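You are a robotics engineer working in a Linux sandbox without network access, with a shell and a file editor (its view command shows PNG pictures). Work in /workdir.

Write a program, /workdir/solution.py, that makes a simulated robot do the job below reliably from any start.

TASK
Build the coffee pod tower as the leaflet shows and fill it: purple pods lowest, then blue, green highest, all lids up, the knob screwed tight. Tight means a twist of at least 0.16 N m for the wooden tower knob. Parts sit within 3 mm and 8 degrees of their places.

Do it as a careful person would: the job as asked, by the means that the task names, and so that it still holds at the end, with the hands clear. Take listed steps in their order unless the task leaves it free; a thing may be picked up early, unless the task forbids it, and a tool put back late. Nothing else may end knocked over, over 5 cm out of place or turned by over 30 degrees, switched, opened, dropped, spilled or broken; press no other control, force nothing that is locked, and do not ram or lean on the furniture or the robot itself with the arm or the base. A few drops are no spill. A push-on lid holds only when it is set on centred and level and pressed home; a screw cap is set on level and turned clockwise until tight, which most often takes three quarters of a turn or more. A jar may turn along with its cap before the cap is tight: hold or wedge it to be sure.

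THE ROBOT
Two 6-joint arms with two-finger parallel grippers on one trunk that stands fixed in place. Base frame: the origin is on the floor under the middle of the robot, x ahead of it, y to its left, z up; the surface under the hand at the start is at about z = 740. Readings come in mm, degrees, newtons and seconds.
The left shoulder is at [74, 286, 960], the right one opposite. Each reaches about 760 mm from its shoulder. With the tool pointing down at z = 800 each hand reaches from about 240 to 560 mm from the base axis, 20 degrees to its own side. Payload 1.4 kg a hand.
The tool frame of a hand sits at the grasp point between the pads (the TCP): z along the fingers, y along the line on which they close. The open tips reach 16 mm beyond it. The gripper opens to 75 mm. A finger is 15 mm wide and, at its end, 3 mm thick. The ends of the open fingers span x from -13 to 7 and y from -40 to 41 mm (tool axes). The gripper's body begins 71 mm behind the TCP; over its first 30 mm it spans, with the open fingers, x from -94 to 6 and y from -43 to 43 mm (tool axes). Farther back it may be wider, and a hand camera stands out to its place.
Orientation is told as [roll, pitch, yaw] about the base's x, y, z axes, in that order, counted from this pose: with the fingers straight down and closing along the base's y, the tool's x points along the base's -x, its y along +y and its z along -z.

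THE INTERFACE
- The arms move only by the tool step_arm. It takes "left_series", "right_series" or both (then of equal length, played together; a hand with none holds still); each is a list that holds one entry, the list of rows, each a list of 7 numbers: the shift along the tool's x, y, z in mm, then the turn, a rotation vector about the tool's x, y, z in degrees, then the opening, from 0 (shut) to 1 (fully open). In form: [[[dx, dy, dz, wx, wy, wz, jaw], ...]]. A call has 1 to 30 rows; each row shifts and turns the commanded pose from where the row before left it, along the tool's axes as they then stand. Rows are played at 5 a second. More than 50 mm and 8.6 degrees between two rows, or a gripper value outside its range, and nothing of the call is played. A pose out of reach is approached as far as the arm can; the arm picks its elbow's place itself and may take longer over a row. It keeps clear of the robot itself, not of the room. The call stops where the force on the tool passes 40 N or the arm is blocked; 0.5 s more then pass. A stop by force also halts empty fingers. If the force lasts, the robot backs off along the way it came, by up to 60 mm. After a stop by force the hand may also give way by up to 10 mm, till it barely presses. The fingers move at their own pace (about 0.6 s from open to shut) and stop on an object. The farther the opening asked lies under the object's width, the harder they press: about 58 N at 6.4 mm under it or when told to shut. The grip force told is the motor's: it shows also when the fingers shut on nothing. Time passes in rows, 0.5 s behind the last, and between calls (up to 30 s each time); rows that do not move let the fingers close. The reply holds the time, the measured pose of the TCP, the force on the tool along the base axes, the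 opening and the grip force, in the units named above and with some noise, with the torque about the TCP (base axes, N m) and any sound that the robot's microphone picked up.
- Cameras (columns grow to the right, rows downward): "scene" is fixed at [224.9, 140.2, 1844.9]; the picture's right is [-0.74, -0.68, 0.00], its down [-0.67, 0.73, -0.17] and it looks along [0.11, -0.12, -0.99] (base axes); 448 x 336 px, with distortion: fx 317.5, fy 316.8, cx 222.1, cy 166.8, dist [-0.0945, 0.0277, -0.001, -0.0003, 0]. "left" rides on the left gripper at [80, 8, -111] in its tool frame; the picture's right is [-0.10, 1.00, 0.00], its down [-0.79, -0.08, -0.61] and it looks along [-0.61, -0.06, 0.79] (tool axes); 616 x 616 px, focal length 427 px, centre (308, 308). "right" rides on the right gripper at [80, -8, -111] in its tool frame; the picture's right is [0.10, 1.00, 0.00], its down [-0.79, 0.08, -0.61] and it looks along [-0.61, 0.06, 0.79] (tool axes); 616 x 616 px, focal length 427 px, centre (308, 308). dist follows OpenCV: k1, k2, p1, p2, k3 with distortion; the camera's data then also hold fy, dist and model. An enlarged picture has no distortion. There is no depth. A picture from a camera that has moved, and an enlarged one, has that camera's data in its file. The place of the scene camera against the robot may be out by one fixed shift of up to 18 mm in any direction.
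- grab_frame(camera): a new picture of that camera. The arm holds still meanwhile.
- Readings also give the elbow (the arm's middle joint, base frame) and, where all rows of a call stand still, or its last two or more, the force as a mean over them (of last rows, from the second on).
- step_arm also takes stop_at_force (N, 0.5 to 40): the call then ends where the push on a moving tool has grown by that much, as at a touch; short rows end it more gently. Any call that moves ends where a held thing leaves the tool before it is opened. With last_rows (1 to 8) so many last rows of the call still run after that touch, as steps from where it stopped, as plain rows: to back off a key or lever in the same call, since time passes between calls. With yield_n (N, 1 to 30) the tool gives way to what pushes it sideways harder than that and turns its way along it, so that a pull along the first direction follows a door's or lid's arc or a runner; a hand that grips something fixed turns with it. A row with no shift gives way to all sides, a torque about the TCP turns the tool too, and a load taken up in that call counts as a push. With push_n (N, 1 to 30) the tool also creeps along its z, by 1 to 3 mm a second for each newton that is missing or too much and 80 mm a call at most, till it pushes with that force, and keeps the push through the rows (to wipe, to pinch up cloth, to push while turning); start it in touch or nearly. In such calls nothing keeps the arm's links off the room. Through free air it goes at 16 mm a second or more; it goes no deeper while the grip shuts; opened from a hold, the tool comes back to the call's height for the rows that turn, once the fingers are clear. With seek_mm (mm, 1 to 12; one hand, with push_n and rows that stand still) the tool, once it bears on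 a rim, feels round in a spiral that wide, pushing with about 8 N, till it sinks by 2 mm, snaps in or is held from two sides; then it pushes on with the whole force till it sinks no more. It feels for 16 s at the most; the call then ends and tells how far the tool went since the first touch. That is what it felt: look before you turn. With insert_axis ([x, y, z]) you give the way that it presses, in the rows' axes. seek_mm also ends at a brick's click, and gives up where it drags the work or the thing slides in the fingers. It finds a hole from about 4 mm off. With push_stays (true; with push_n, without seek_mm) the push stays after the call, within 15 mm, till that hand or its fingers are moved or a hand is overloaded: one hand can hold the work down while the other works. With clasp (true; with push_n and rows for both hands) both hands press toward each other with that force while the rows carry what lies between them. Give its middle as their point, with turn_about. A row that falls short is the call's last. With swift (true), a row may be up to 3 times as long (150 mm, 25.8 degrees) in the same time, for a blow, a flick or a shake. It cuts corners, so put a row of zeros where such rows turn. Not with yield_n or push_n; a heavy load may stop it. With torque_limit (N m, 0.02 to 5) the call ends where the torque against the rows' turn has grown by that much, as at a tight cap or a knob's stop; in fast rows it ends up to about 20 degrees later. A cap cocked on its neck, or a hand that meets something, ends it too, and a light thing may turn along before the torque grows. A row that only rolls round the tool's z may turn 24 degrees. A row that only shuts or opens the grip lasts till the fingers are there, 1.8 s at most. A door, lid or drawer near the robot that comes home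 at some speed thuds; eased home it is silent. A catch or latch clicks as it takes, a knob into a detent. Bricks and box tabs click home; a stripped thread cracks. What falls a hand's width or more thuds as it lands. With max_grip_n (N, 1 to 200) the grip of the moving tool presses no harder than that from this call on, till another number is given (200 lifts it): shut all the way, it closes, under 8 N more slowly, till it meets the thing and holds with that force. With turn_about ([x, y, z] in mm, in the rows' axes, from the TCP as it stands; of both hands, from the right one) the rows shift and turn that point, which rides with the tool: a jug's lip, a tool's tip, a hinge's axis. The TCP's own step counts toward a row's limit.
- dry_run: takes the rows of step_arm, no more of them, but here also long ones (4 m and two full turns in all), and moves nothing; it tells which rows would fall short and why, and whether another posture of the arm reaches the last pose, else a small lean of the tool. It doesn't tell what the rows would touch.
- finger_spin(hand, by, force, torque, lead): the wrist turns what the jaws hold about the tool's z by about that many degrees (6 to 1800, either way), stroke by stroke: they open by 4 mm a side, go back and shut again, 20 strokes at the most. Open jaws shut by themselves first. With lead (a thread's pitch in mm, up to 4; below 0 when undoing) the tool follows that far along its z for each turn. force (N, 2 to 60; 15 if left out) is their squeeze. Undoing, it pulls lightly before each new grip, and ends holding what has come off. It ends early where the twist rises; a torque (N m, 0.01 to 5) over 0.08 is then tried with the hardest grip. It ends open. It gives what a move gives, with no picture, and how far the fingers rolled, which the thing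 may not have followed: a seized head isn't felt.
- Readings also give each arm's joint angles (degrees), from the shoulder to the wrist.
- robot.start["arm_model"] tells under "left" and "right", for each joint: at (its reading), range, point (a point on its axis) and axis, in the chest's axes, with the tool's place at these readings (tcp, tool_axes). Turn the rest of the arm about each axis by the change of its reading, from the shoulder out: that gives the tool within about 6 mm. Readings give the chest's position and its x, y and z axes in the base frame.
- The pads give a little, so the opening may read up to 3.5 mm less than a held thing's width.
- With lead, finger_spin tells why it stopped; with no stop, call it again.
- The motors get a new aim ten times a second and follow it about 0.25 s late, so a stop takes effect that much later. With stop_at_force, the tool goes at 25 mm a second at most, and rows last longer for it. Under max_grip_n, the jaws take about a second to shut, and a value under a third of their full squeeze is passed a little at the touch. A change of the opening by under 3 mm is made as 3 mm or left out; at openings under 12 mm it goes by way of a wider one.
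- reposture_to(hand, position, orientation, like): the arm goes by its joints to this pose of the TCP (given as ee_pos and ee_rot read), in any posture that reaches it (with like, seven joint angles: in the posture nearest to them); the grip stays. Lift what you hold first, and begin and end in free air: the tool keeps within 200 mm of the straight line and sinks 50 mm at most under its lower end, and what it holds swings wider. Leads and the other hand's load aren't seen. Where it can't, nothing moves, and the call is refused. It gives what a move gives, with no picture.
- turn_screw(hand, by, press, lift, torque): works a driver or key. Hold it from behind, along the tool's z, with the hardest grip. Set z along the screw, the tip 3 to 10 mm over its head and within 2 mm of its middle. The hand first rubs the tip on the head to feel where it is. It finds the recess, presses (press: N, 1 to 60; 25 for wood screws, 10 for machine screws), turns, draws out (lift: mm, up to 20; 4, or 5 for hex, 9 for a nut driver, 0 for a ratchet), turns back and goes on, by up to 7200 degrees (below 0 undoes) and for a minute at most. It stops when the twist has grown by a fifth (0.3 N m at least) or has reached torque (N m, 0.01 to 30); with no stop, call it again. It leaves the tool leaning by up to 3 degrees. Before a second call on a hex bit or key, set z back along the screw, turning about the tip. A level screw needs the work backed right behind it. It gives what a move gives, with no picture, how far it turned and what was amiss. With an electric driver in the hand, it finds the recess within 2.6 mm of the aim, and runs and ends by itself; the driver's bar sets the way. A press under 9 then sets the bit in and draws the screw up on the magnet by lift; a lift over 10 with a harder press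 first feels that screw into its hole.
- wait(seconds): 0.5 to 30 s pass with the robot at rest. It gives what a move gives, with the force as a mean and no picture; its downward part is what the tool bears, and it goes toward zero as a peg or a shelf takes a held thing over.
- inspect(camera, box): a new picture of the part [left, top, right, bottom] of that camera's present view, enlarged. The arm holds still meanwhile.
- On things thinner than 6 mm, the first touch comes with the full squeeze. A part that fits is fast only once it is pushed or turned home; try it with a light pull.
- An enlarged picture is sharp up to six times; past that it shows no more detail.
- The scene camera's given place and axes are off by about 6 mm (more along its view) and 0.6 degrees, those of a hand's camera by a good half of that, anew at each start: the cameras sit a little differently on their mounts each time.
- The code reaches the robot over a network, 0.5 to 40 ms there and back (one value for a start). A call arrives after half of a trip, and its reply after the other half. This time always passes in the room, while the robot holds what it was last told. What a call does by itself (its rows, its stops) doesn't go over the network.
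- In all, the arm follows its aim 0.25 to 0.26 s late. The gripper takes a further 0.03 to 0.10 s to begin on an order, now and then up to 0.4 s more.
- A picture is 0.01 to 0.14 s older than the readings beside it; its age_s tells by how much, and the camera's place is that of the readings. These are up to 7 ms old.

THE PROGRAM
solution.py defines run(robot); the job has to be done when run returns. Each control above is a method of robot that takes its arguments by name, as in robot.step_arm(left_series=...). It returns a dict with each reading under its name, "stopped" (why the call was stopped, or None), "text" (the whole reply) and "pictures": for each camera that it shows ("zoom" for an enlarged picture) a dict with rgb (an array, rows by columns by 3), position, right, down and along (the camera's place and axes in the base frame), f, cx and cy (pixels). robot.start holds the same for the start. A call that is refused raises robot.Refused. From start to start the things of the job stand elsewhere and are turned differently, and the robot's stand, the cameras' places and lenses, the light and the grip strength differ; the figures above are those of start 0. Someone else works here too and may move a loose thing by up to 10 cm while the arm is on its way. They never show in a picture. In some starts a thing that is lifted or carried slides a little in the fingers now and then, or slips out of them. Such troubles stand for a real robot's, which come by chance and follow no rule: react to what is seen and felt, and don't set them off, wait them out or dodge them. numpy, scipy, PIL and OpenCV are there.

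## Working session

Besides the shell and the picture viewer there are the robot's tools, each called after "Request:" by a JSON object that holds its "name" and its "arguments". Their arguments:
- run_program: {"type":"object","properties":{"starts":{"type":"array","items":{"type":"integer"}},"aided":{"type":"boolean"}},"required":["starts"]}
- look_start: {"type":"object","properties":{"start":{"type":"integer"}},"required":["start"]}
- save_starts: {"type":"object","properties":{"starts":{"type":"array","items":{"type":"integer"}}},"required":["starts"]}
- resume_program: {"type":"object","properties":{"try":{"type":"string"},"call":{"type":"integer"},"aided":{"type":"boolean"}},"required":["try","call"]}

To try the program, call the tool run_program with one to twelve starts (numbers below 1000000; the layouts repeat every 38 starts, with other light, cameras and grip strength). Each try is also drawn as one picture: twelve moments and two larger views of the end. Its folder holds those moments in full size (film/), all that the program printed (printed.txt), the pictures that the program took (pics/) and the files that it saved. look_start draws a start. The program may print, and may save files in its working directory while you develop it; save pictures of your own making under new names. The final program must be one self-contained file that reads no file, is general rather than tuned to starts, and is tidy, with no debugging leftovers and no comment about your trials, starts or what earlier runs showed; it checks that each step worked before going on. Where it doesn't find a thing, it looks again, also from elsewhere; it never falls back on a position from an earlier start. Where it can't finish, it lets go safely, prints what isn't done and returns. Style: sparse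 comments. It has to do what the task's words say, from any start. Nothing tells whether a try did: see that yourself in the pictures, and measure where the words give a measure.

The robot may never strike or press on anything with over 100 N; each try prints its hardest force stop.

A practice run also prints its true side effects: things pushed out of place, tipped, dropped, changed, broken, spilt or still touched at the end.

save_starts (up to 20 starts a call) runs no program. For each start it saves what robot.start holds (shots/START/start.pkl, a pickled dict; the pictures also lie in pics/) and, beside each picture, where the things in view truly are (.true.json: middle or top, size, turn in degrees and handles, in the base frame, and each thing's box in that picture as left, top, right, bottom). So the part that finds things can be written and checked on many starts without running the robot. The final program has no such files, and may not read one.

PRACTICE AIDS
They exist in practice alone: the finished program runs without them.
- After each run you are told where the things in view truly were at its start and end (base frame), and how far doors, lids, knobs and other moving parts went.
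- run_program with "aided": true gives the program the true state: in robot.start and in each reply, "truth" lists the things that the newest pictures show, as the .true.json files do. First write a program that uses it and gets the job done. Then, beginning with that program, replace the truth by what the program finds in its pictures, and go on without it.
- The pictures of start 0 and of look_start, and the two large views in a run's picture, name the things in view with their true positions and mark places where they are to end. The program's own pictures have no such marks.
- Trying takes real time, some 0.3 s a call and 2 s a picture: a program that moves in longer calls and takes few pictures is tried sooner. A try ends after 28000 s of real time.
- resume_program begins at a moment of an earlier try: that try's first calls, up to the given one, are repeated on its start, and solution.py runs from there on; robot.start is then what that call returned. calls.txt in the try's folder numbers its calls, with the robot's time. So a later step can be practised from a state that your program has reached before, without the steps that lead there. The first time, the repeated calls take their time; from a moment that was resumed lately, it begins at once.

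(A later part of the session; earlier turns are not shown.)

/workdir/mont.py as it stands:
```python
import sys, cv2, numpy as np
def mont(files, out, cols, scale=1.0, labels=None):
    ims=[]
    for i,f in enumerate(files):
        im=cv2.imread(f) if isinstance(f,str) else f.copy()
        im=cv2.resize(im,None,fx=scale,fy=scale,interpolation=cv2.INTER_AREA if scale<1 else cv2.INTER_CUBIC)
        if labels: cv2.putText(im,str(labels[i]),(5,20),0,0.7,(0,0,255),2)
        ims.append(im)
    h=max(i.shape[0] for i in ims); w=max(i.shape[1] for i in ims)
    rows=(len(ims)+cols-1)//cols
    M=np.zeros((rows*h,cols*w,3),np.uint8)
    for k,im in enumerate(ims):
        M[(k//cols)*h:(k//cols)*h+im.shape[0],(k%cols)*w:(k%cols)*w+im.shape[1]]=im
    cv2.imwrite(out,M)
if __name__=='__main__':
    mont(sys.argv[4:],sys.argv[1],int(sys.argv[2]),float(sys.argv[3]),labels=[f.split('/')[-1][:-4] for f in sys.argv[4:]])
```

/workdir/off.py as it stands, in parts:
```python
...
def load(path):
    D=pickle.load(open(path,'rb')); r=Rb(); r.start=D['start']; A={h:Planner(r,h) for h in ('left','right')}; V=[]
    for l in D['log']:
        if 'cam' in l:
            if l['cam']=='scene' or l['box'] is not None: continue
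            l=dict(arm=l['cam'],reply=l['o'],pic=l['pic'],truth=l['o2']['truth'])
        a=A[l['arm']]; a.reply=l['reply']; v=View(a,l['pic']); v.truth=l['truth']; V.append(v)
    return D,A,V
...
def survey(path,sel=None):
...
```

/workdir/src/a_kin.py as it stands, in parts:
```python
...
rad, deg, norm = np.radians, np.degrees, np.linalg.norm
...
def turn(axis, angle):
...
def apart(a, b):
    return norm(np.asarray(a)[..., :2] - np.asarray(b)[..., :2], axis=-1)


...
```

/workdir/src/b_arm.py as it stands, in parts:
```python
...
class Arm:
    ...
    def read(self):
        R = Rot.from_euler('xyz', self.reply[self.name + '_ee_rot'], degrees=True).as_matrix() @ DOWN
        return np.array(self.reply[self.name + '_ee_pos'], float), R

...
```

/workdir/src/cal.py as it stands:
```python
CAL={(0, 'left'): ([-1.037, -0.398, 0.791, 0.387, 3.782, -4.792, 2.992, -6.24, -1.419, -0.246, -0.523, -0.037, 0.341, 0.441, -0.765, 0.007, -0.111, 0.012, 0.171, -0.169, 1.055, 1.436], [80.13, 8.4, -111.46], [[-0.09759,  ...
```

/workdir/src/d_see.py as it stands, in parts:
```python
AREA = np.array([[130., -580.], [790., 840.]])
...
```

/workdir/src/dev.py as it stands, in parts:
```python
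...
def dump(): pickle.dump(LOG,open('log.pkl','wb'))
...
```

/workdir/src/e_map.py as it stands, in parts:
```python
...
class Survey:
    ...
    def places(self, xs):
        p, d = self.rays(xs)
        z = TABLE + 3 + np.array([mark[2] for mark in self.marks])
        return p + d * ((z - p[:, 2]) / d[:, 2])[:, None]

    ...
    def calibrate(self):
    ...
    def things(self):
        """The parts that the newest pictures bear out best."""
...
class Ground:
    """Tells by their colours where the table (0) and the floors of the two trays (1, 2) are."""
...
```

```bash
cd /workdir && cat src/e_map.py && cat t.py && cat off.py && cat mk.sh
```

```text
STEPS = [name for colour in HUES for name in ('tier', *4 * [f'{colour} pod'], 'sleeve')] + ['washer', 'knob']
PARTS = ['foot'] + STEPS


class Survey:
    """Works out from many pictures both where things stand and how the arms differ from their readings."""

    def __init__(self, arms):
        self.arms, self.views, self.marks = arms, [], []

    def add(self, view, found):
        view.found = [thing.seen_from(view.p, view.R) for thing in found]
        for thing in view.found:
            height = {'tier': RING, 'foot': 12, 'knob': 21}.get(thing.kind, thing.height)
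            for p in seats(thing, RING) if thing.kind == 'tier' else [thing.point(height)]:
                self.marks.append((len(self.views), str(thing), height, p / norm(p)))
        self.views.append(view)

    def rays(self, xs):
        """Origin and direction of each mark's line of sight, with these calibrations."""
        index, _, _, rays = zip(*self.marks)
        p, R = np.zeros((len(self.views), 3)), np.zeros((len(self.views), 3, 3))
        for arm, x in zip(self.arms, xs):
            own = [k for k, view in enumerate(self.views) if view.arm is arm]
            if own:
                p[own], R[own] = arm.eye(np.array([self.views[k].q for k in own]), x)
        return p[list(index)], np.einsum('nij,nj->ni', R[list(index)], np.array(rays))

    def places(self, xs):
        p, d = self.rays(xs)
        z = TABLE + 3 + np.array([mark[2] for mark in self.marks])
        return p + d * ((z - p[:, 2]) / d[:, 2])[:, None]

    def alike(self):
        index, names = (np.array([mark[k] for mark in self.marks]) for k in (0, 1))
        return (names[:, None] == names) & (index[:, None] != index)

    def sides(self):
        return np.array([self.views[mark[0]].arm.side for mark in self.marks])

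    def search(self, pairs, which, values):
        """Tries values for some of the joint offsets, and keeps those with which the pairs of marks agree best."""
        x = np.array([arm.x for arm in self.arms])
        places = self.places(x)
        i, j = np.nonzero(np.triu(self.alike() & pairs & (apart(places[:, None], places[None]) < 130)))
        trials = np.stack(np.meshgrid(*values), -1).reshape(-1, len(values))
        scores = []
        for x[which] in trials:
            places = self.places(x)
            scores.append(np.exp(-(apart(places[i], places[j]) / 10) ** 2).sum() - .02 * np.square(x[which]).sum())
        x[which] = trials[np.argmax(scores)]
        for arm, part in zip(self.arms, x):
            arm.x = part

    def groups(self, within, together):
        """Rows that tell which marks are one and the same point."""
        places = self.places([arm.x for arm in self.arms])
        sides = self.sides()
        near = self.alike() & (apart(places[:, None], places[None]) < within) & (together | (sides[:, None] == sides))
        rows = []
        while near.any():
            k = near.sum(1).argmax()
            row = near[k] | (np.arange(len(near)) == k)
            near[row], near[:, row] = False, False
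            rows.append(row)
        return np.array(rows)

    def adjust(self, within, together=True, sure=False):
        rows = self.groups(within, together)
        group, used = np.nonzero(rows)
        heights = np.array([self.marks[row.argmax()][2] for row in rows])
        levels, doubt = np.full(len(rows), TABLE + 3), np.full(len(rows), 2.)
        prior, spread = np.tile(Arm.PRIOR, 2), np.tile(Arm.SPREAD, 2)
        ranges = norm(self.places([arm.x for arm in self.arms]) - self.rays([arm.x for arm in self.arms])[0], axis=1)[used]
        error = .25 + ranges / 800

        def misses(x):
            p, d = (part[used] for part in self.rays(x.reshape(2, -1)))
            across = np.eye(3) - d[:, :, None] * d[:, None]
            weighed = across / error[:, None, None] ** 2
            A = np.einsum('gn,nij->gij', rows[:, used] & (group == np.arange(len(rows))[:, None]), weighed) + np.outer(UP, UP) / doubt[:, None, None] ** 2
            b = np.zeros((len(rows), 3))
            np.add.at(b, group, np.einsum('nij,nj->ni', weighed, p))
            points = np.linalg.solve(A, (b + UP * ((levels + heights) / doubt ** 2)[:, None])[..., None])[..., 0]
            return np.einsum('nij,nj->ni', across, points[group] - p), points[:, 2] - heights

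        def residuals(x):
            off, bases = misses(x)
            return np.r_[(off / error[:, None]).ravel(), (bases - levels) / doubt, (x - prior) / spread]

        x, plain = np.concatenate([arm.x for arm in self.arms]), error
        for _ in range(4):
            off, bases = misses(x)
            size = norm(off, axis=1) / plain
            error = plain * np.sqrt(1 + (size / max(1.5, 2 * np.median(size))) ** 2)
            if sure:
                levels = np.where(bases > TABLE + 2, TABLE + 4, TABLE)
                doubt = .4 + np.abs(bases - levels) / 2
            x = least_squares(residuals, x, x_scale=spread, max_nfev=3).x
        for arm, part in zip(self.arms, x.reshape(2, -1)):
            arm.x = part
        return np.median(norm(misses(x)[0], axis=1)), misses(x)[1]

    def calibrate(self):
        if not self.arms[0].fitted:
            sides, wide, narrow = self.sides(), np.arange(-9, 9.1, 1.5), np.arange(-4, 4.1, .5)
            for k, arm in enumerate(self.arms):
                self.search(np.outer(sides == arm.side, sides == arm.side), np.s_[k, 3:6], [(-2.5, 0, 2.5), wide, wide])
            self.adjust(20, False)
            self.search(sides[:, None] != sides, np.s_[:, 0], [narrow, narrow])
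            self.adjust(20)
        self.adjust(12)
        result = self.adjust(9, sure=True)
        for arm in self.arms:
            arm.fitted = True
        for view in self.views:
            view.settle()
        return result

    def things(self):
        """The parts that the newest pictures bear out best."""
        guesses = []
        for view in self.views[::-1]:
            for thing in view.found:
                thing = thing.set_in(view.p, view.R)
                ray = thing.point(thing.height) - view.p
                p = at(view.p + ray * (TABLE + 3 + thing.height - view.p[2]) / ray[2], TABLE + 3)
                if thing.kind == 'foot':
                    p = at(thing.p, TABLE)
                if not any(str(other) == str(thing) and apart(other.p, p) < 14 for other in guesses):
                    guesses.append(Thing(thing.kind, p, turn(2, rad(bearing(thing.R[:, 0]))), thing.colour))
        scores = []
        for thing in guesses:
            shares, places = [], []
            for view in self.views[::-1]:
                view.things = [other for other in guesses if apart(other.p, thing.p) > other.radius + thing.radius]
                if len(shares) < 5 and apart(view.p, thing.p) < 1.6 * (view.p[2] - TABLE):
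                    fitted, seen, share = view.follow(thing, LOOSE[thing.kind])
                    if seen > .5:
                        shares.append(share)
                        places += [fitted] * (share > .6)
            weights = .65 ** np.arange(len(shares))
            scores.append(weights @ shares / (weights.sum() + .3))
            if places:
                thing.take_pose(places[0])
        things = []
        for k in np.argsort(scores)[::-1]:
            thing = guesses[k]
            free = all(apart(thing.p, other.p) > .7 * (thing.radius + other.radius) for other in things)
            if scores[k] > .33 and free and [str(other) for other in things].count(str(thing)) < PARTS.count(str(thing)):
                things.append(thing)
        return things


class Ground:
    """Tells by their colours where the table (0) and the floors of the two trays (1, 2) are."""
    STEP = 4.

    def __init__(self, views, things):
        low, high = at(AREA[0], TABLE + 2), at(AREA[1], TABLE + 2)
        layers = {}
        for view in views:
            for thing in things:
                rings = [thing.p + (r * ROUND + h * UP) @ thing.R.T for r, h in SHAPE[thing.kind]]
                for pair in zip(rings, rings[1:]):
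                    view.hide(np.concatenate(pair), 5)
            image, valid = view.flat(low, high, self.STEP)
            layers.setdefault(view.arm, []).append(np.ma.array(np.diff(np.log(image + 8)), mask=~np.dstack([valid, valid])))
        left, right = (np.ma.median(np.ma.array(stack), 0) for stack in layers.values())
        right += np.ma.median((left - right).reshape(-1, 2), 0).filled(0)
        tint = np.ma.mean(np.ma.array([left, right]), 0)
        self.xy = low[:2] + self.STEP * np.moveaxis(np.indices(tint.shape[:2])[::-1], 0, -1)
        outside = np.array([apart(self.xy, thing.p) - thing.radius for thing in things])
        rows, columns = distance_transform_edt(tint.mask[..., 0], return_distances=False, return_indices=True)
        smooth = cv2.GaussianBlur(tint.data[rows, columns], (0, 0), 1.2)
        misses = []
        for kind in ('foot', 'pod', 'tier'):
            around = outside[[thing.kind == kind for thing in things]].min(0)
            misses.append(norm(smooth - np.median(smooth[(around > 4) & (around < 14)], 0), axis=2))
        known = (np.min(misses, 0) < .15) & (~tint.mask[..., 0] | (outside.min(0) < 45))
        self.sort = cv2.medianBlur(np.uint8(np.where(known, np.argmin(misses, 0), 3)), 5)
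        self.room = self.STEP * sum(distance_transform_edt(self.sort == k) for k in range(3))

    def cell(self, p):
        return tuple(np.clip(np.int32((np.asarray(p)[:2] - AREA[0]) / self.STEP + .5)[::-1], 0, np.array(self.sort.shape) - 1))

    def level(self, p):
        return TABLE + (0, 4, 4, 2)[self.sort[self.cell(p)]]

    def rims(self, p):
        return [(*xy, 4, TABLE + 12) for xy in self.xy[(self.room < 1.5 * self.STEP) & (self.sort % 3 > 0) & (apart(self.xy, p) < 60)]]
from off import *
ims=[]
for s in sys.argv[1:]:
    D,A,V,S=survey(f'runs/015_start{s}/log.pkl'); m,b=S.calibrate(); t0=time.time(); T=S.things(); t1=time.time(); G=Ground(V,T)
    print(s,len(T),round(t1-t0),round(time.time()-t1),sorted((str(t),*map(int,t.p.round()),round(t.lean())) for t in T))
    im=np.uint8(np.array([[90,200,230],[60,110,230],[220,220,220],[40,40,40]])[G.sort]*(1-.3*(G.room>86))[...,None]); im=cv2.resize(im,None,fx=2,fy=2,interpolation=0)
    for t in T: cv2.circle(im,tuple(np.int32((t.p[:2]-AREA[0])/2)),int(t.radius/2),(255,0,0),1)
    cv2.imwrite(f'view/g{s}.png',im[::-1,::-1].transpose(1,0,2))
import pickle,sys,glob,time,os
for f in ('a_kin','b_arm','c_plan','d_see','e_map','f_job'):
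    if os.path.exists(f'/workdir/src/{f}.py'): exec(compile(open(f'/workdir/src/{f}.py').read(),f'/workdir/src/{f}.py','exec'))
from mont import mont
np.set_printoptions(precision=2,suppress=True,linewidth=220)
class Rb: pass
def load(path):
    D=pickle.load(open(path,'rb')); r=Rb(); r.start=D['start']; A={h:Planner(r,h) for h in ('left','right')}; V=[]
    for l in D['log']:
        if 'cam' in l:
            if l['cam']=='scene' or l['box'] is not None: continue
            l=dict(arm=l['cam'],reply=l['o'],pic=l['pic'],truth=l['o2']['truth'])
        a=A[l['arm']]; a.reply=l['reply']; v=View(a,l['pic']); v.truth=l['truth']; V.append(v)
    return D,A,V
def draw(v,things,scale=1.5,rows=430,col=(0,0,255),im=None):
    if im is None: im=cv2.resize(np.uint8(v.image[:rows,:,::-1]*(.6+.4*v.free[:rows,:,None])),None,fx=scale,fy=scale,interpolation=cv2.INTER_CUBIC)
    for t in things:
        P=t.p+contour(t,v.p)[0]@t.R.T
        for uv in v.project(P): cv2.circle(im,tuple(np.int32(np.clip((uv+.5)*scale-.5,-1e4,1e4)*16)),12,col,-1,cv2.LINE_AA,4)
    return im
def survey(path,sel=None):
    D,A,V=load(path); S=Survey([A['left'],A['right']]); c=path.replace('log.pkl','marks.pkl')
    if sel is not None: V=[V[i] for i in sel]; c=c+str(len(sel))
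    if os.path.exists(c) and os.path.getmtime(c)>os.path.getmtime('/workdir/src/d_see.py'):
        S.marks,F=pickle.load(open(c,'rb')); S.views=V
        for v,f in zip(V,F): v.found=[Thing(*t) for t in f]
    else:
        for v in V: S.add(v,[t for k in SHAPE for t in v.find(k)])
        pickle.dump((S.marks,[[(t.kind,t.p,t.R,t.colour) for t in v.found] for v in V]),open(c,'wb'))
    return D,A,V,S
def devlog(path,s=0):
    g={}; exec(open('/workdir/src/cal.py').read(),g); r=Rb(); r.start=pickle.load(open(f'/workdir/shots/{s}/start.pkl','rb')); A={}
    for h in ('left','right'):
        a=A[h]=Planner(r,h); x,mp,mR=g['CAL'][s,h]; a.x=np.array(x); a.mount=(np.array(mp),np.array(mR)); a.fitted=True
    V=[]
    for l in pickle.load(open(path,'rb')):
        a=A[l['arm']]; a.joints=lambda l=l:l['q']; a.opening=lambda l=l:l['open']; v=View(a,l['pic']); v.tag=l['tag']; v.truth=l['truth']; v.tool=l['tool']; V.append(v)
    return V
#!/bin/bash
cd /workdir; cat src/a_kin.py src/b_arm.py src/c_plan.py src/cal.py src/dev.py "$@" > solution.py; python -m py_compile solution.py
```

```bash
cd /workdir && python - <<'E'
s=open('src/e_map.py').read()
s=s.replace("                        places += [fitted] * (share > .6)\n","                        if share > .6:\n                            places.append(fitted)\n")
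open('src/e_map.py','w').write(s)
E
export OMP_NUM_THREADS=1; (python t.py 1 2 3 > o0.txt 2>&1 & python t.py 4 5 6 > o7.txt 2>&1; wait); cat o0.txt o7.txt; python mont.py view/m.png 3 .9 view/g[1-6].png; cat src/dev.py src/e5.py src/e6.py src/e7.py src/e8.py
```

```text
1 20 5 1 [('blue pod', 353, -210, 743, 1), ('blue pod', 433, -52, 743, 1), ('blue pod', 512, -128, 743, 1), ('blue pod', 582, -357, 743, 1), ('foot', 521, 95, 740, 0), ('green pod', 351, 79, 743, 0), ('green pod', 352, -131, 743, 1), ('green pod', 355, -290, 743, 1), ('green pod', 602, -175, 743, 1), ('knob', 312, 453, 743, 2), ('purple pod', 352, -53, 743, 1), ('purple pod', 432, -129, 743, 1), ('purple pod', 436, -291, 743, 1), ('purple pod', 531, -223, 743, 1), ('sleeve', 349, -370, 743, 0), ('sleeve', 471, -356, 743, 0), ('sleeve', 591, -78, 743, 0), ('tier', 361, 288, 744, 0), ('tier', 533, 282, 744, 0), ('washer', 422, 435, 743, 0)]
2 21 6 1 [('blue pod', 369, -120, 743, 0), ('blue pod', 451, 36, 743, 0), ('blue pod', 525, -200, 743, 0), ('blue pod', 530, -44, 743, 0), ('foot', 541, 178, 740, 0), ('green pod', 366, -198, 743, 0), ('green pod', 370, -41, 743, 0), ('green pod', 448, -122, 743, 0), ('green pod', 531, 35, 743, 1), ('knob', 421, 655, 743, 3), ('purple pod', 410, 149, 743, 0), ('purple pod', 446, -199, 743, 0), ('purple pod', 450, -42, 743, 0), ('purple pod', 610, -134, 743, 0), ('sleeve', 370, -277, 743, 0), ('sleeve', 606, -63, 743, 0), ('sleeve', 608, 5, 743, 0), ('tier', 404, 368, 744, 0), ('tier', 578, 358, 744, 0), ('tier', 589, 533, 744, 0), ('washer', 395, 534, 743, 0)]
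3 20 6 1 [('blue pod', 409, -261, 743, 0), ('blue pod', 508, -102, 743, 1), ('blue pod', 563, -362, 743, 1), ('blue pod', 568, -180, 743, 1), ('foot', 600, 56, 740, 0), ('green pod', 408, -182, 743, 0), ('green pod', 410, -341, 743, 1), ('green pod', 422, 41, 743, 0), ('green pod', 490, -264, 743, 1), ('purple pod', 384, -435, 743, 0), ('purple pod', 409, -105, 743, 0), ('purple pod', 488, -181, 743, 1), ('purple pod', 568, -262, 743, 0), ('sleeve', 479, -341, 743, 0), ('sleeve', 644, -132, 743, 0), ('sleeve', 646, -346, 743, 0), ('tier', 417, 240, 743, 0), ('tier', 589, 411, 743, 0), ('tier', 591, 240, 743, 0), ('washer', 478, 353, 743, 0)]
4 21 6 1 [('blue pod', 302, -258, 744, 1), ('blue pod', 338, 19, 743, 0), ('blue pod', 460, -175, 743, 1), ('blue pod', 531, -414, 743, 0), ('foot', 473, 61, 740, 0), ('green pod', 300, -178, 744, 1), ('green pod', 304, -338, 744, 1), ('green pod', 381, -257, 743, 1), ('green pod', 459, -99, 743, 1), ('knob', 346, 355, 743, 1), ('purple pod', 380, -177, 743, 1), ('purple pod', 382, -96, 743, 0), ('purple pod', 468, -330, 743, 1), ('purple pod', 562, -287, 744, 1), ('sleeve', 371, -417, 743, 0), ('sleeve', 465, -275, 743, 0), ('sleeve', 537, -126, 743, 0), ('tier', 344, 241, 744, 0), ('tier', 516, 243, 743, 0), ('tier', 516, 415, 743, 0), ('washer', 409, 482, 743, 0)]
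5 21 6 1 [('blue pod', 365, -265, 743, 1), ('blue pod', 459, -82, 743, 0), ('blue pod', 523, -183, 743, 0), ('blue pod', 526, -342, 743, 1), ('foot', 482, 61, 740, 0), ('green pod', 363, -185, 743, 0), ('green pod', 367, -344, 743, 1), ('green pod', 374, 88, 743, 1), ('green pod', 445, -265, 743, 0), ('knob', 335, 420, 743, 2), ('purple pod', 344, 3, 743, 1), ('purple pod', 443, -184, 743, 0), ('purple pod', 446, -343, 743, 1), ('purple pod', 614, -304, 743, 1), ('sleeve', 551, -411, 743, 0), ('sleeve', 600, -133, 743, 0), ('sleeve', 602, -401, 743, 0), ('tier', 391, 238, 743, 0), ('tier', 563, 410, 743, 0), ('tier', 564, 240, 743, 0), ('washer', 402, 456, 743, 0)]
6 20 5 1 [('blue pod', 330, -180, 743, 0), ('blue pod', 355, 154, 742, 1), ('blue pod', 509, -23, 743, 0), ('blue pod', 554, -261, 743, 1), ('foot', 503, 211, 740, 0), ('green pod', 343, -268, 743, 1), ('green pod', 351, -25, 743, 0), ('green pod', 432, -103, 743, 0), ('green pod', 515, 70, 743, 1), ('knob', 431, 615, 743, 2), ('purple pod', 392, 79, 743, 0), ('purple pod', 431, -24, 743, 1), ('purple pod', 432, -179, 743, 0), ('purple pod', 601, -81, 743, 0), ('sleeve', 524, -170, 743, 0), ('sleeve', 576, -168, 743, 0), ('sleeve', 587, 29, 743, 0), ('tier', 386, 393, 743, 0), ('tier', 558, 394, 743, 0), ('washer', 363, 679, 743, 0)]
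import pickle
np.set_printoptions(precision=1,suppress=True,linewidth=200)
LOG=[]
def setup(robot,s):
    A={}
    robot.start.setdefault('pictures',{})
    for h in ('left','right'):
        if h not in robot.start['pictures']: robot.start['pictures'][h]=robot.grab_frame(camera=h)['pictures'][h]
    for h in ('left','right'):
        a=A[h]=Planner(robot,h); x,mp,mR=CAL[s,h]; a.x=np.array(x); a.mount=(np.array(mp),np.array(mR)); a.jaw=1. if a.reply[h+'_gripper_force']<3 else 0.
    return A['left'],A['right']
def say(a,tag):
    p,R=a.tool(); g,G=a.tool(a.goal)
    print(tag,'t',a.reply['time'],'p',p,'err',p-g,unspin(R@G.T),'F',a.force(),'T',a.reply[a.name+'_ft_torque'],'open',a.opening(),a.reply[a.name+'_gripper_force'],a.reply['stopped'],[l for l in a.reply['text'].split('\n') if not l.startswith(('left_','right_','left joints allow','right joints allow','chest','time'))])
def snap(a,tag,box=None):
    o=a.robot.grab_frame(camera=a.name) if box is None else a.robot.inspect(camera=a.name,box=box)
    pic=o['pictures'][a.name if box is None else 'zoom']
    LOG.append(dict(tag=tag,arm=a.name,pic=pic,q=a.joints(),eye=a.eye(),tool=a.tool(),truth=o.get('truth'),open=a.opening(),box=box))
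    cv2.imwrite(f'{len(LOG):02d}_{tag}.png',pic['rgb'][...,::-1]); return o
def truth(o,name=''):
    for t in o.get('truth',[]):
        if name in t['name']: print('    ',{k:v for k,v in t.items() if k not in('box',)})
def dump(): pickle.dump(LOG,open('log.pkl','wb'))
def proj(a,P):
    p,R=a.eye(); Q=(np.array(P)-p)@R; return Q[:2]/Q[2]*426.8+308
def zoom(a,tag,P,w=55):
    u,v=np.clip(proj(a,P),w,616-w); return snap(a,tag,[int(u-w),int(v-w),int(u+w),int(v+w)])
class Spy:
    def __init__(s,r): s.r=r; s.start=r.start; s.Refused=r.Refused; s.n=0; s.f=open('spy.txt','w')
    def __getattr__(s,name):
        def call(**k):
            o=getattr(s.r,name)(**k); s.n+=1; h='right' if 'right_series' in k or k.get('hand')=='right' else 'left'
            rows=k.get(h+'_series',[[]])[0]
            t=f"{s.n} {name} {h[0]} rows {len(rows)} {np.sum(rows,0)[:6] if rows else ''} jaw {rows[-1][6] if rows else 0:.2f} { {a:b for a,b in k.items() if 'series' not in a} }"
            if h+'_ee_pos' in o: t+=f" t {o['time']} {o[h+'_ee_pos']} {o[h+'_ee_rot']} F {o[h+'_force']} open {o[h+'_opening']} {o[h+'_gripper_force']} "+str([l for l in o['text'].split('\n') if not l.startswith(('left_','right_','left joints allow','right joints allow','chest','time','stops so'))] or '')
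            s.f.write(t+'\n'); s.f.flush(); return o
        return call
SURVEY = [(-25,280,0,0),(-52,290,-12,0),(-48,400,25,-18),(-15,400,-25,-18),(-25,220,35,5),(5,280,0,0),(15,400,20,-18),(35,300,-40,0),(15,220,10,5),(58,250,0,2)]
def run(robot):
    A=[Planner(robot,h) for h in ('left','right')]; out=[]
    def park(a): a.travel(a.unpolar([65*a.side,200,1000,0,0]),[])
    for a in A:
        a.anchor(); c=a.polar(a.stance()); print(c); a.travel(a.unpolar([c[0],min(c[1],280),1000,np.clip(c[3],-50,50),0]),[])
    park(A[1])
    for a in A:
        for b,r,psi,t in SURVEY:
            a.travel(a.unpolar([b*a.side,r,1000,psi*a.side,t]),[]); a.play([],rest=1)
            o=robot.grab_frame(camera=a.name); out.append(dict(arm=a.name,pic=o['pictures'][a.name],reply={k:v for k,v in a.reply.items() if k not in('pictures','truth')},truth=o['truth']))
        park(a)
    o=robot.grab_frame(camera='scene')
    pickle.dump(dict(start=robot.start,log=out,scene=o),open('log.pkl','wb'))
W=[]
def solids(*skip): return [s for t in W if t not in skip for s in t.solids()]
def stances(g,G,yaw,tilt):
    yaw,tilt=np.broadcast_arrays(np.array(yaw,float),np.array(tilt,float)); return np.concatenate([g-aim(yaw,tilt)@G,yaw[...,None],tilt[...,None]],-1)
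def best(a,S,sol,opening,ups):
    ok=np.min([a.reach(lifted(S,u)) for u in ups],0); S,ok=S[ok>3],ok[ok>3]
    r=a.room(S,sol,opening); k=np.argmax(np.minimum(r,12)+np.minimum(ok,20)*.1-np.abs(a.polar(S)[:,3])*.01); print('best',S[k],r[k],ok[k]); return S[k]
def take(a,t,s,width,force):
    a.grip(width); a.travel(lifted(s,50),solids()); a.go(*pose(lifted(s,8)),12); a.trim(); a.go(*pose(s),4); a.trim(); say(a,'at '+str(t))
    a.grip(0,force); a.play([],rest=2); say(a,'grip'); p,R=pose(s); a.load=Thing(t.kind,R.T@(t.p-p),R.T@t.R); W.remove(t); a.go(*pose(lifted(s,50)),12)
def drop(a,t,width):
    p,R=a.tool(); t.p,t.R=p+R@a.load.p,R@a.load.R; a.load=None; W.append(t); a.grip(width); say(a,'open')
def park(a): a.travel(a.unpolar([60*a.side,170,1000,0,0]),solids())
Y=np.arange(-180,180,10.)
def run(robot):
    robot=Spy(robot); L,Rt=setup(robot,0); rz=lambda a: turn(2,rad(a))
    foot=Thing('foot',(355.4,55.8,740),rz(-107)); wa=Thing('washer',(331,343,744)); kn=Thing('knob',(291,458,740))
    W.extend([foot,Thing('tier',(355.4,55.8,880)),wa,kn,Thing('pod',(430,380,744)),Thing('pod',(420,445,744))])
    try:
        L.anchor(); Rt.anchor()
        G=np.array([1,0,13.]); s=best(L,stances(wa.point(4.5),G,Y,0),solids(wa),44,(0,50)); take(L,wa,s,44,15); truth(snap(L,'washer'),'brass'); zoom(L,'washerz',L.tool()[0]+L.tool()[1]@G)
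        for tilt in (0,-5,-10):
            S=stances(at(foot.p,962+4.5),G,Y,tilt); print(tilt,L.reach(lifted(S,12)).round())
        s=best(L,stances(at(foot.p,962+4.5),G,Y,0),[],44,(-20,12))
        L.travel(lifted(s,14),solids()); L.go(*pose(lifted(s,6)),4); L.trim(); say(L,'over'); truth(snap(L,'washerover'),'brass'); zoom(L,'washeroverz',at(foot.p,962))
        for dz in (0,-5,-10,-15,-20):
            L.go(*pose(lifted(s,dz)),2); say(L,f'dz{dz}')
        drop(L,wa,44); wa.p=at(foot.p,942); L.go(*pose(lifted(s,10))); truth(snap(L,'washeron'),'brass'); zoom(L,'washeronz',at(foot.p,950))
        G=np.array([1,0,4.]); s=best(L,stances(kn.point(21),G,Y,0),solids(kn),56,(0,50)); take(L,kn,s,56,30); truth(snap(L,'knob'),'knob'); zoom(L,'knobz',L.tool()[0]+L.tool()[1]@G,80)
        S=stances(at(foot.p,962+21),G,Y,0); print(L.reach(lifted(S,12)).round())
        s=best(L,S,[],56,(-20,12))
        L.travel(lifted(s,12),solids()); L.go(*pose(lifted(s,6)),4); L.trim(); say(L,'over'); truth(snap(L,'knobover'),'knob'); zoom(L,'knoboverz',at(foot.p,972),80)
        for dz in (0,-3,-6,-9,-12):
            L.go(*pose(lifted(s,dz)),2); say(L,f'dz{dz}')
        truth(snap(L,'knobon'),'knob'); zoom(L,'knobonz',at(foot.p,962),80)
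    except Trouble as e: print('trouble',e)
    dump()
W=[]
def solids(*skip): return [s for t in W if t not in skip for s in t.solids()]
def stances(g,G,yaw,tilt):
    yaw,tilt=np.broadcast_arrays(np.array(yaw,float),np.array(tilt,float)); return np.concatenate([g-aim(yaw,tilt)@G,yaw[...,None],tilt[...,None]],-1)
def best(a,S,sol,opening,ups):
    ok=np.min([a.reach(lifted(S,u)) for u in ups],0); S,ok=S[ok>3],ok[ok>3]
    r=a.room(S,sol,opening); k=np.argmax(np.minimum(r,12)+np.minimum(ok,20)*.1-np.abs(a.polar(S)[:,3])*.01); print('best',S[k],r[k],ok[k]); return S[k]
def take(a,t,s,width,force):
    a.grip(width); a.travel(lifted(s,50),solids()); a.go(*pose(lifted(s,8)),12); a.trim(); a.go(*pose(s),4); a.trim(); say(a,'at '+str(t))
    a.grip(0,force); a.play([],rest=2); say(a,'grip'); p,R=pose(s); a.load=Thing(t.kind,R.T@(t.p-p),R.T@t.R); W.remove(t); a.go(*pose(lifted(s,50)),12)
def drop(a,t,width):
    p,R=a.tool(); t.p,t.R=p+R@a.load.p,R@a.load.R; a.load=None; W.append(t); a.grip(width); say(a,'open')
def park(a): a.travel(a.unpolar([60*a.side,170,1000,0,0]),solids())
Y=np.arange(-180,180,10.)
def run(robot):
    robot=Spy(robot); L,Rt=setup(robot,0); L.anchor()
    C=np.array([355.4,55.8]); G=np.array([1,0,0.]); z=957.5+19
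    L.grip(50,200); L.go(L.tool()[0]+[0,0,5],L.tool()[1]); 
    def st(psi,z): return stances(at(C,z),G,-39+psi,-10)
    def arc(a,b,z,step=8,**k): return L.play(L.solve(*pose(np.array([st(p,z) for p in np.linspace(a,b,int(abs(a-b)/step)+2)[1:]]))),**k)
    L.go(*pose(st(-60,z+8))); 
    try:
      for k in range(12):
        arc(-60,60,z+2); L.go(*pose(st(60,z))); L.trim(); snap(L,'open'); zoom(L,'openz',at(C,958),80); L.grip(0,30); say(L,f'grip{k}')
        for a in range(60,-60,-30):
            r=arc(a,a-30,z-1,4,torque_limit=.3); say(L,f'   {a-30}')
            if r: break
        L.grip(50)
        if r: break
    except Trouble as e: print(e)
    snap(L,'open'); zoom(L,'openz',at(C,958),80)
    L.go(L.tool()[0]+[0,0,25],L.tool()[1])
    dump()
W=[]
def solids(*skip): return [s for t in W if t not in skip for s in t.solids()]
def stances(g,G,yaw,tilt):
    yaw,tilt=np.broadcast_arrays(np.array(yaw,float),np.array(tilt,float)); return np.concatenate([g-aim(yaw,tilt)@G,yaw[...,None],tilt[...,None]],-1)
def best(a,S,sol,opening,ups):
    ok=np.min([a.reach(lifted(S,u)) for u in ups],0); S,ok=S[ok>3],ok[ok>3]
    r=a.room(S,sol,opening); k=np.argmax(np.minimum(r,12)+np.minimum(ok,20)*.1-np.abs(a.polar(S)[:,3])*.01); print('best',S[k],r[k],ok[k]); return S[k]
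def take(a,t,s,width,force):
    a.grip(width); a.travel(lifted(s,50),solids()); a.go(*pose(lifted(s,8)),12); a.trim(); a.go(*pose(s),4); a.trim(); say(a,'at '+str(t))
    a.grip(0,force); a.play([],rest=2); say(a,'grip'); p,R=pose(s); a.load=Thing(t.kind,R.T@(t.p-p),R.T@t.R); W.remove(t); a.go(*pose(lifted(s,50)),12)
def drop(a,t,width):
    p,R=a.tool(); t.p,t.R=p+R@a.load.p,R@a.load.R; a.load=None; W.append(t); a.grip(width); say(a,'open')
def park(a): a.travel(a.unpolar([60*a.side,170,1000,0,0]),solids())
Y=np.arange(-180,180,10.)
def run(robot):
    robot=Spy(robot); L,Rt=setup(robot,0); L.anchor()
    C=np.array([355.4,55.8]); G=np.array([1,0,0.]); z=953+19
    L.grip(50,200); 
    def st(psi,z): return stances(at(C,z),G,-39+psi,-10)
    def arc(a,b,z,step=8,**k): return L.play(L.solve(*pose(np.array([st(p,z) for p in np.linspace(a,b,int(abs(a-b)/step)+2)[1:]]))),**k)
    L.go(*pose(st(-60,z+8))); 
    try:
      for k in range(12):
        z=max(z-.33,969)
        arc(-60,60,z+2); L.go(*pose(st(60,z))); L.trim(); truth(snap(L,'open'),'knob'); zoom(L,'openz',at(C,958),80); L.grip(0,200); say(L,f'grip{k}')
        for a in range(60,-60,-30):
            r=arc(a,a-30,z-1,4,torque_limit=.3); print('   ',a-30,L.reply['left_ft_torque'],unspin(L.tool()[1]@L.tool(L.goal)[1].T),r)
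            if r: break
        say(L,'end'); L.grip(50)
        if r: break
    except Trouble as e: print(e)
    snap(L,'open'); zoom(L,'openz',at(C,958),80)
    L.go(L.tool()[0]+[0,0,25],L.tool()[1])
    dump()
```

View /workdir/view/m.png

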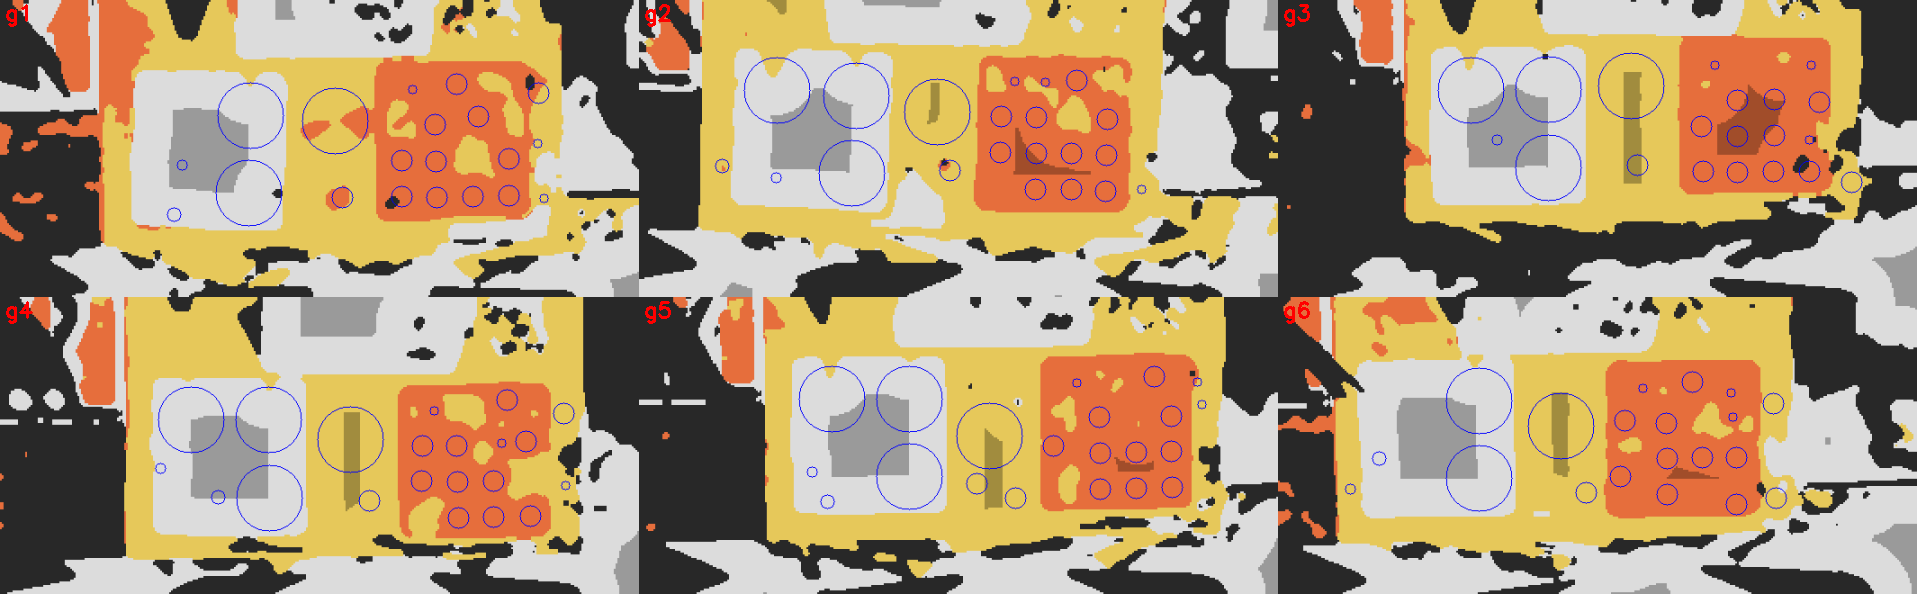

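```bash
cd /workdir && cat src/e3b.py src/e4.py; ls runs; ls runs/015_start1; cat mont.py
```

```text
W=[]
def solids(*skip): return [s for t in W if t not in skip for s in t.solids()]
def stances(g,G,yaw,tilt):
    yaw,tilt=np.broadcast_arrays(np.array(yaw,float),np.array(tilt,float)); return np.concatenate([g-aim(yaw,tilt)@G,yaw[...,None],tilt[...,None]],-1)
def best(a,S,sol,opening,ups):
    ok=np.min([a.reach(lifted(S,u)) for u in ups],0); S,ok=S[ok>3],ok[ok>3]
    r=a.room(S,sol,opening); k=np.argmax(np.minimum(r,12)+np.minimum(ok,20)*.1-np.abs(a.polar(S)[:,3])*.01); print('best',S[k],r[k],ok[k]); return S[k]
def take(a,t,s,width,force):
    a.grip(width); a.travel(lifted(s,50),solids()); a.go(*pose(lifted(s,8)),12); a.trim(); a.go(*pose(s),4); a.trim(); say(a,'at '+str(t))
    a.grip(0,force); a.play([],rest=2); say(a,'grip'); p,R=pose(s); a.load=Thing(t.kind,R.T@(t.p-p),R.T@t.R); W.remove(t); a.go(*pose(lifted(s,50)),12)
def drop(a,t,width):
    p,R=a.tool(); t.p,t.R=p+R@a.load.p,R@a.load.R; a.load=None; W.append(t); a.grip(width); say(a,'open')
def park(a): a.travel(a.unpolar([60*a.side,170,1000,0,0]),solids())
Y=np.arange(-180,180,10.)
def run(robot):
    robot=Spy(robot); L,Rt=setup(robot,0); rz=lambda a: turn(2,rad(a))
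    foot=Thing('foot',(554,43,740),rz(-107)); tiers=[Thing('tier',(x,y,744)) for x,y in ((389,236),(561,236),(561,408))]
    sl=[Thing('sleeve',p) for p in ((593,-137,744),(426,-418,740),(587,-224,744))]
    pods=[Thing('pod',p) for p in ((366,75,740),(350,-12,740),(436,-188,744),(436,-346,744),(615,-291,744),(357,-267,744),(515,-188,744),(515,-346,744),(357,-188,744),(332,-349,744),(436,-267,744),(458,-107,744))]
    W.extend([foot,*tiers,*sl,*pods,Thing('washer',(330,343,744)),Thing('knob',(291,458,740))])
    try:
        park(Rt)
        for P,views in (((330,343,748),[(0,20,20,850),(60,0,0,820),(0,-20,70,800)]),((291,458,753),[(30,20,20,860),(80,0,0,830),(30,-30,90,800),(0,-20,80,810)])):
            for yaw,tilt,d,z in views:
                L.travel(np.array([*at(P-d*heading(yaw),z),yaw,tilt]),solids()); L.play([],rest=2); snap(L,'small'); zoom(L,'smallz',P)
        for t,dst in zip(pods,[(430,380,744),(420,445,744)]):
            G=np.array([-2,0,0.]); take(L,t,best(L,stances(t.point(43),G,Y,0),solids(t),66,(0,50)),66,12)
            s=best(L,stances(np.array(dst)+43*UP,G,Y,0),solids(),62,(0,50)); L.travel(lifted(s,20),solids()); L.go(*pose(lifted(s,-1)),6); drop(L,t,62); L.go(*pose(lifted(s,40)))
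        s=np.array([554,43,905,-17,-40.]); L.grip(40); L.travel(s+[-60,18,0,0,0],solids()); L.go(*pose(s),12); L.trim(); L.grip(0,200); say(L,'post')
        L.go(*pose(lifted(s,40)),8); s=np.array([352,58,905,-17,-40.]); L.go(*pose(lifted(s,40)),12); L.go(*pose(lifted(s,22)),5); L.trim(); L.go(*pose(lifted(s,-4)),4); say(L,'down'); L.grip(40); say(L,'open')
        L.go(*pose(s+[-60,18,0,0,0])); o=snap(L,'foot'); truth(o,'foot'); foot.p=at([t for t in o['truth'] if 'foot' in t['name']][0]['centre'],740)
        for k in range(0):
            t=tiers[k]; tilt=-40; z=756+62*k
            S=[]; 
            for phi in (0,-15,15,-30,30):
                S=np.array([stances(t.point(4)+50*heading(d)+3*heading(d+180+phi),np.array([7,0,16.]),d+180+phi,tilt) for d in (45,135,225,315)])
                if (L.reach(S)>3).any(): break
            s=best(L,S,solids(t),56,(0,50)); take(L,t,s,56,200); snap(L,'tier')
            S=np.array([stances(at(foot.p,z),L.load.p,-107+45+90*m+phi,tilt) for m in range(4)]); s=best(L,S,[],56,(0,975-z))
            L.travel(lifted(s,985-z),solids()); L.go(*pose(lifted(s,968-z)),6); L.trim(); say(L,'over')
            for zz in [940,915,*np.arange(880,z+10,-40),z-1]:
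                r=L.go(*pose(lifted(s,zz-z)),8); say(L,f'z{zz}')
                if r or L.tool()[0][2]-lifted(s,zz-z)[2]>9: break
            drop(L,t,56); t.p=at(foot.p,z); L.go(L.tool()[0]+[0,0,25],pose(s)[1]); o=snap(L,'tieron'); truth(o,'tier'); park(L)
            t=sl[k]; G=np.array([0,0,4.]); take(Rt,t,best(Rt,stances(t.point(33),G,Y,-30),solids(t),36,(0,50)),36,15); snap(Rt,'sleeve')
            s=best(Rt,stances(at(foot.p,z+22+33),G,Y,-30),[],36,(0,975-z-22)); Rt.travel(lifted(s,982-z-22),solids()); Rt.go(*pose(lifted(s,967-z-22)),6); Rt.trim(); say(Rt,'over'); snap(Rt,'sleeveover')
            for zz in [945,920,max(z+21,866)]:
                Rt.go(*pose(lifted(s,zz-z-22)),6); say(Rt,f'z{zz}')
            drop(Rt,t,36); t.p=at(foot.p,z+22); Rt.go(*pose(lifted(s,zz-z-22+10)+np.r_[-50*heading(s[3]),0,0])); truth(snap(Rt,'sleeveon'),'sleeve'); park(Rt)
    except Trouble as e: print('trouble',e)
    dump()
def run(robot):
    robot=Spy(robot); L,Rt=setup(robot,0)
    s=np.array([211,458,810,0,-20.]); print(deg(L.solve(*pose(s))),deg(L.joints()))
    L.travel(s,[]); print(L.reply['text']); print(L.reply.keys())
    L.sent=L.read(); L.goal=L.joints()
    def dry(a,s):
        p0,R0=a.sent; p,R=forward(a.base,a.solve(*pose(s)))[:2]
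        return robot.dry_run(**{a.name+'_series':[[[*(R0.T@(p-p0)).tolist(),*unspin(R0.T@R).tolist(),1.]]]})
    L.travel(L.unpolar([10,330,880,0,-10]),[]); print(L.reply['text'][:100])
    print({k:v for k,v in dry(L,L.unpolar([10,330,890,0,-10])).items()})
    for z in (790,880,1000):
      for tilt in (15,0,-20,-40):
        out=[]
        for psi in (0,-40,90):
            last=None
            for r in range(330,90,-20):
                s=L.unpolar([10,r,z,psi,tilt])
                if L.reach(s)<1: 
                    if last: last=f'{r}lim'; break
                    continue
                t=dry(L,s)['text']; last='ok'
                if 'short' in t: last=f'{r}:'+t[t.find('(row'):][:50]; break
            out.append(last)
        print(z,tilt,out)
002_start1
004_start0
005_start0
006_start0
006_start7
007_start0
008_start0
009_start0
010_start0
011_start0
012_start0
013_start0
014_start0
015_start1
015_start2
015_start3
015_start4
015_start5
015_start6
016_start0
017_start0
018_start0
019_start0
020_start0
calls.txt
film
film.png
log.pkl
marks.pkl
pics
printed.txt
solution.py
import sys, cv2, numpy as np
def mont(files, out, cols, scale=1.0, labels=None):
    ims=[]
    for i,f in enumerate(files):
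        im=cv2.imread(f) if isinstance(f,str) else f.copy()
        im=cv2.resize(im,None,fx=scale,fy=scale,interpolation=cv2.INTER_AREA if scale<1 else cv2.INTER_CUBIC)
        if labels: cv2.putText(im,str(labels[i]),(5,20),0,0.7,(0,0,255),2)
        ims.append(im)
    h=max(i.shape[0] for i in ims); w=max(i.shape[1] for i in ims)
    rows=(len(ims)+cols-1)//cols
    M=np.zeros((rows*h,cols*w,3),np.uint8)
    for k,im in enumerate(ims):
        M[(k//cols)*h:(k//cols)*h+im.shape[0],(k%cols)*w:(k%cols)*w+im.shape[1]]=im
    cv2.imwrite(out,M)
if __name__=='__main__':
    mont(sys.argv[4:],sys.argv[1],int(sys.argv[2]),float(sys.argv[3]),labels=[f.split('/')[-1][:-4] for f in sys.argv[4:]])
```

```bash
cd /workdir && python - <<'E'
import json,glob,pickle,collections
names=collections.Counter()
for s in range(38):
    seen={}
    for f in glob.glob(f'shots/{s}/pics/*.true.json'):
        d=json.load(open(f))
        L=d if isinstance(d,list) else d.get('things',d)
        for t in L:
            names[t['name']]+=1
            if 'tray' in t['name'] or 'table' in t['name']: seen[t['name']]=t
    if s<4: print(s,seen)
print(names)
E
cat runs/015_start1/printed.txt | tail -5; ls runs/015_start1/film
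```

```text
0 {}
1 {}
2 {}
3 {}
Counter({'purple pod': 456, 'blue pod': 453, 'black tier': 342, 'green pod': 237, 'chrome sleeve': 222, 'pod tower foot': 114})
[-38.  339.7 967.4  37.9  -1.7]
[ 29.4 267.9 991.5 -29.5  -1.2]
00_0s.png
01_7s.png
02_14s.png
03_21s.png
04_26s.png
05_32s.png
06_45s.png
07_51s.png
08_57s.png
09_63s.png
10_67s.png
11_67s.png
```

```bash
cd /workdir && cat > t.py <<'E'
from off import *
out={}
for s in sys.argv[1:]:
    D,A,V,S=survey(f'runs/015_start{s}/log.pkl'); m,b=S.calibrate(); T=S.things(); G=Ground(V,T)
    pickle.dump((G.sort,[(t.kind,t.p,t.R,t.colour) for t in T],[a.x for a in A.values()]),open(f'view/ground{s}.pkl','wb'))
E
export OMP_NUM_THREADS=1; (python t.py 1 2 3 > o0.txt 2>&1 & python t.py 4 5 6 > o7.txt 2>&1; wait); cat o0.txt o7.txt
cat > t2.py <<'E'
from off import *
for s in range(1,7):
    sort,T,_=pickle.load(open(f'view/ground{s}.pkl','rb'))
    for k,kind in ((1,'pod'),(2,'tier')):
        best=[]
        xy=4.*np.moveaxis(np.indices((111,111))[::-1]-55,0,-1)
        mid=np.median([t[1] for t in T if t[0]==kind],0)
        grid=AREA[0]+4*np.moveaxis(np.indices(sort.shape)[::-1],0,-1)
        for yaw in np.arange(-4,4.1,1):
          for w in range(340,372,4):
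            for h in range(332,364,4):
                d=(np.abs(xy@turn(2,rad(yaw))[:2,:2])-[w/2,h/2]).max(-1)
                K=np.float32(-np.tanh(d/3)*np.exp(-(d/25)**2))
                sc=cv2.filter2D(np.float32(sort==k),-1,K,borderType=0)*(apart(grid,mid)<150)
                i=np.unravel_index(sc.argmax(),sc.shape); best.append((sc[i],yaw,w,h,grid[i]))
        b=max(best,key=lambda b:b[0]); print(s,kind,b,'front',b[4][0]-b[2]/2,'y',b[4][1]-b[3]/2,b[4][1]+b[3]/2)
E
python t2.py
```

```text
1 pod (np.float32(1248.0376), np.float64(1.0), 352, 344, array([ 478., -168.])) front 302.0 y -340.0 4.0
1 tier (np.float32(1437.3315), np.float64(-2.0), 348, 340, array([454., 372.])) front 280.0 y 202.0 542.0
2 pod (np.float32(1404.8273), np.float64(-1.0), 348, 340, array([490., -84.])) front 316.0 y -254.0 86.0
2 tier (np.float32(1302.3507), np.float64(-3.0), 348, 348, array([498., 456.])) front 324.0 y 282.0 630.0
3 pod (np.float32(1413.8755), np.float64(0.0), 348, 336, array([ 534., -220.])) front 360.0 y -388.0 -52.0
3 tier (np.float32(1438.854), np.float64(0.0), 348, 348, array([506., 328.])) front 332.0 y 154.0 502.0
4 pod (np.float32(1254.9663), np.float64(1.0), 344, 340, array([ 422., -216.])) front 250.0 y -386.0 -46.0
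4 tier (np.float32(1374.1791), np.float64(0.0), 348, 340, array([430., 328.])) front 256.0 y 158.0 498.0
5 pod (np.float32(1422.7917), np.float64(1.0), 344, 336, array([ 486., -224.])) front 314.0 y -392.0 -56.0
5 tier (np.float32(1403.8374), np.float64(0.0), 348, 344, array([482., 328.])) front 308.0 y 156.0 500.0
6 pod (np.float32(1477.0801), np.float64(0.0), 348, 344, array([474., -64.])) front 300.0 y -236.0 108.0
6 tier (np.float32(1365.233), np.float64(1.0), 348, 344, array([474., 484.])) front 300.0 y 312.0 656.0
```

```bash
cd /workdir && for r in 011 012 013 014 016 017; do echo $r $(ls runs/${r}_start0 | grep png | tr '\n' ' '); done
```

```text
011 01_small.png 02_smallz.png 03_small.png 04_smallz.png 05_small.png 06_smallz.png 07_small.png 08_smallz.png 09_small.png 10_smallz.png 11_small.png 12_smallz.png 13_small.png 14_smallz.png 15_foot.png 16_tier.png 17_tieron.png 18_sleeve.png 19_sleeveover.png 20_sleeveon.png 21_tier.png 22_tieron.png 23_sleeve.png 24_sleeveover.png 25_sleeveon.png 26_tier.png 27_tieron.png 28_sleeve.png 29_sleeveover.png 30_sleeveon.png film.png
012 01_small.png 02_smallz.png 03_small.png 04_smallz.png 05_small.png 06_smallz.png 07_small.png 08_smallz.png 09_small.png 10_smallz.png 11_small.png 12_smallz.png 13_small.png 14_smallz.png 15_foot.png film.png
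013 film.png
014 01_small.png 02_smallz.png 03_small.png 04_smallz.png 05_small.png 06_smallz.png 07_foot.png 08_tier.png 09_tieron.png 10_sleeve.png 11_sleeveover.png 12_sleeveon.png 13_tier.png 14_tieron.png 15_sleeve.png 16_sleeveover.png 17_sleeveon.png 18_tier.png 19_tieron.png 20_sleeve.png 21_sleeveover.png 22_sleeveon.png film.png
016 film.png
017 01_washer.png 02_washerz.png 03_washerover.png 04_washeroverz.png 05_washeron.png 06_washeronz.png 07_knob.png 08_knobz.png 09_knobover.png 10_knoboverz.png 11_knobon.png 12_knobonz.png film.png
```

```bash
cd /workdir && python mont.py view/m.png 3 .85 runs/014_start0/07_foot.png runs/014_start0/09_tieron.png runs/014_start0/11_sleeveover.png runs/017_start0/03_washerover.png runs/017_start0/05_washeron.png runs/017_start0/06_washeronz.png
```

```text
(no output)
```

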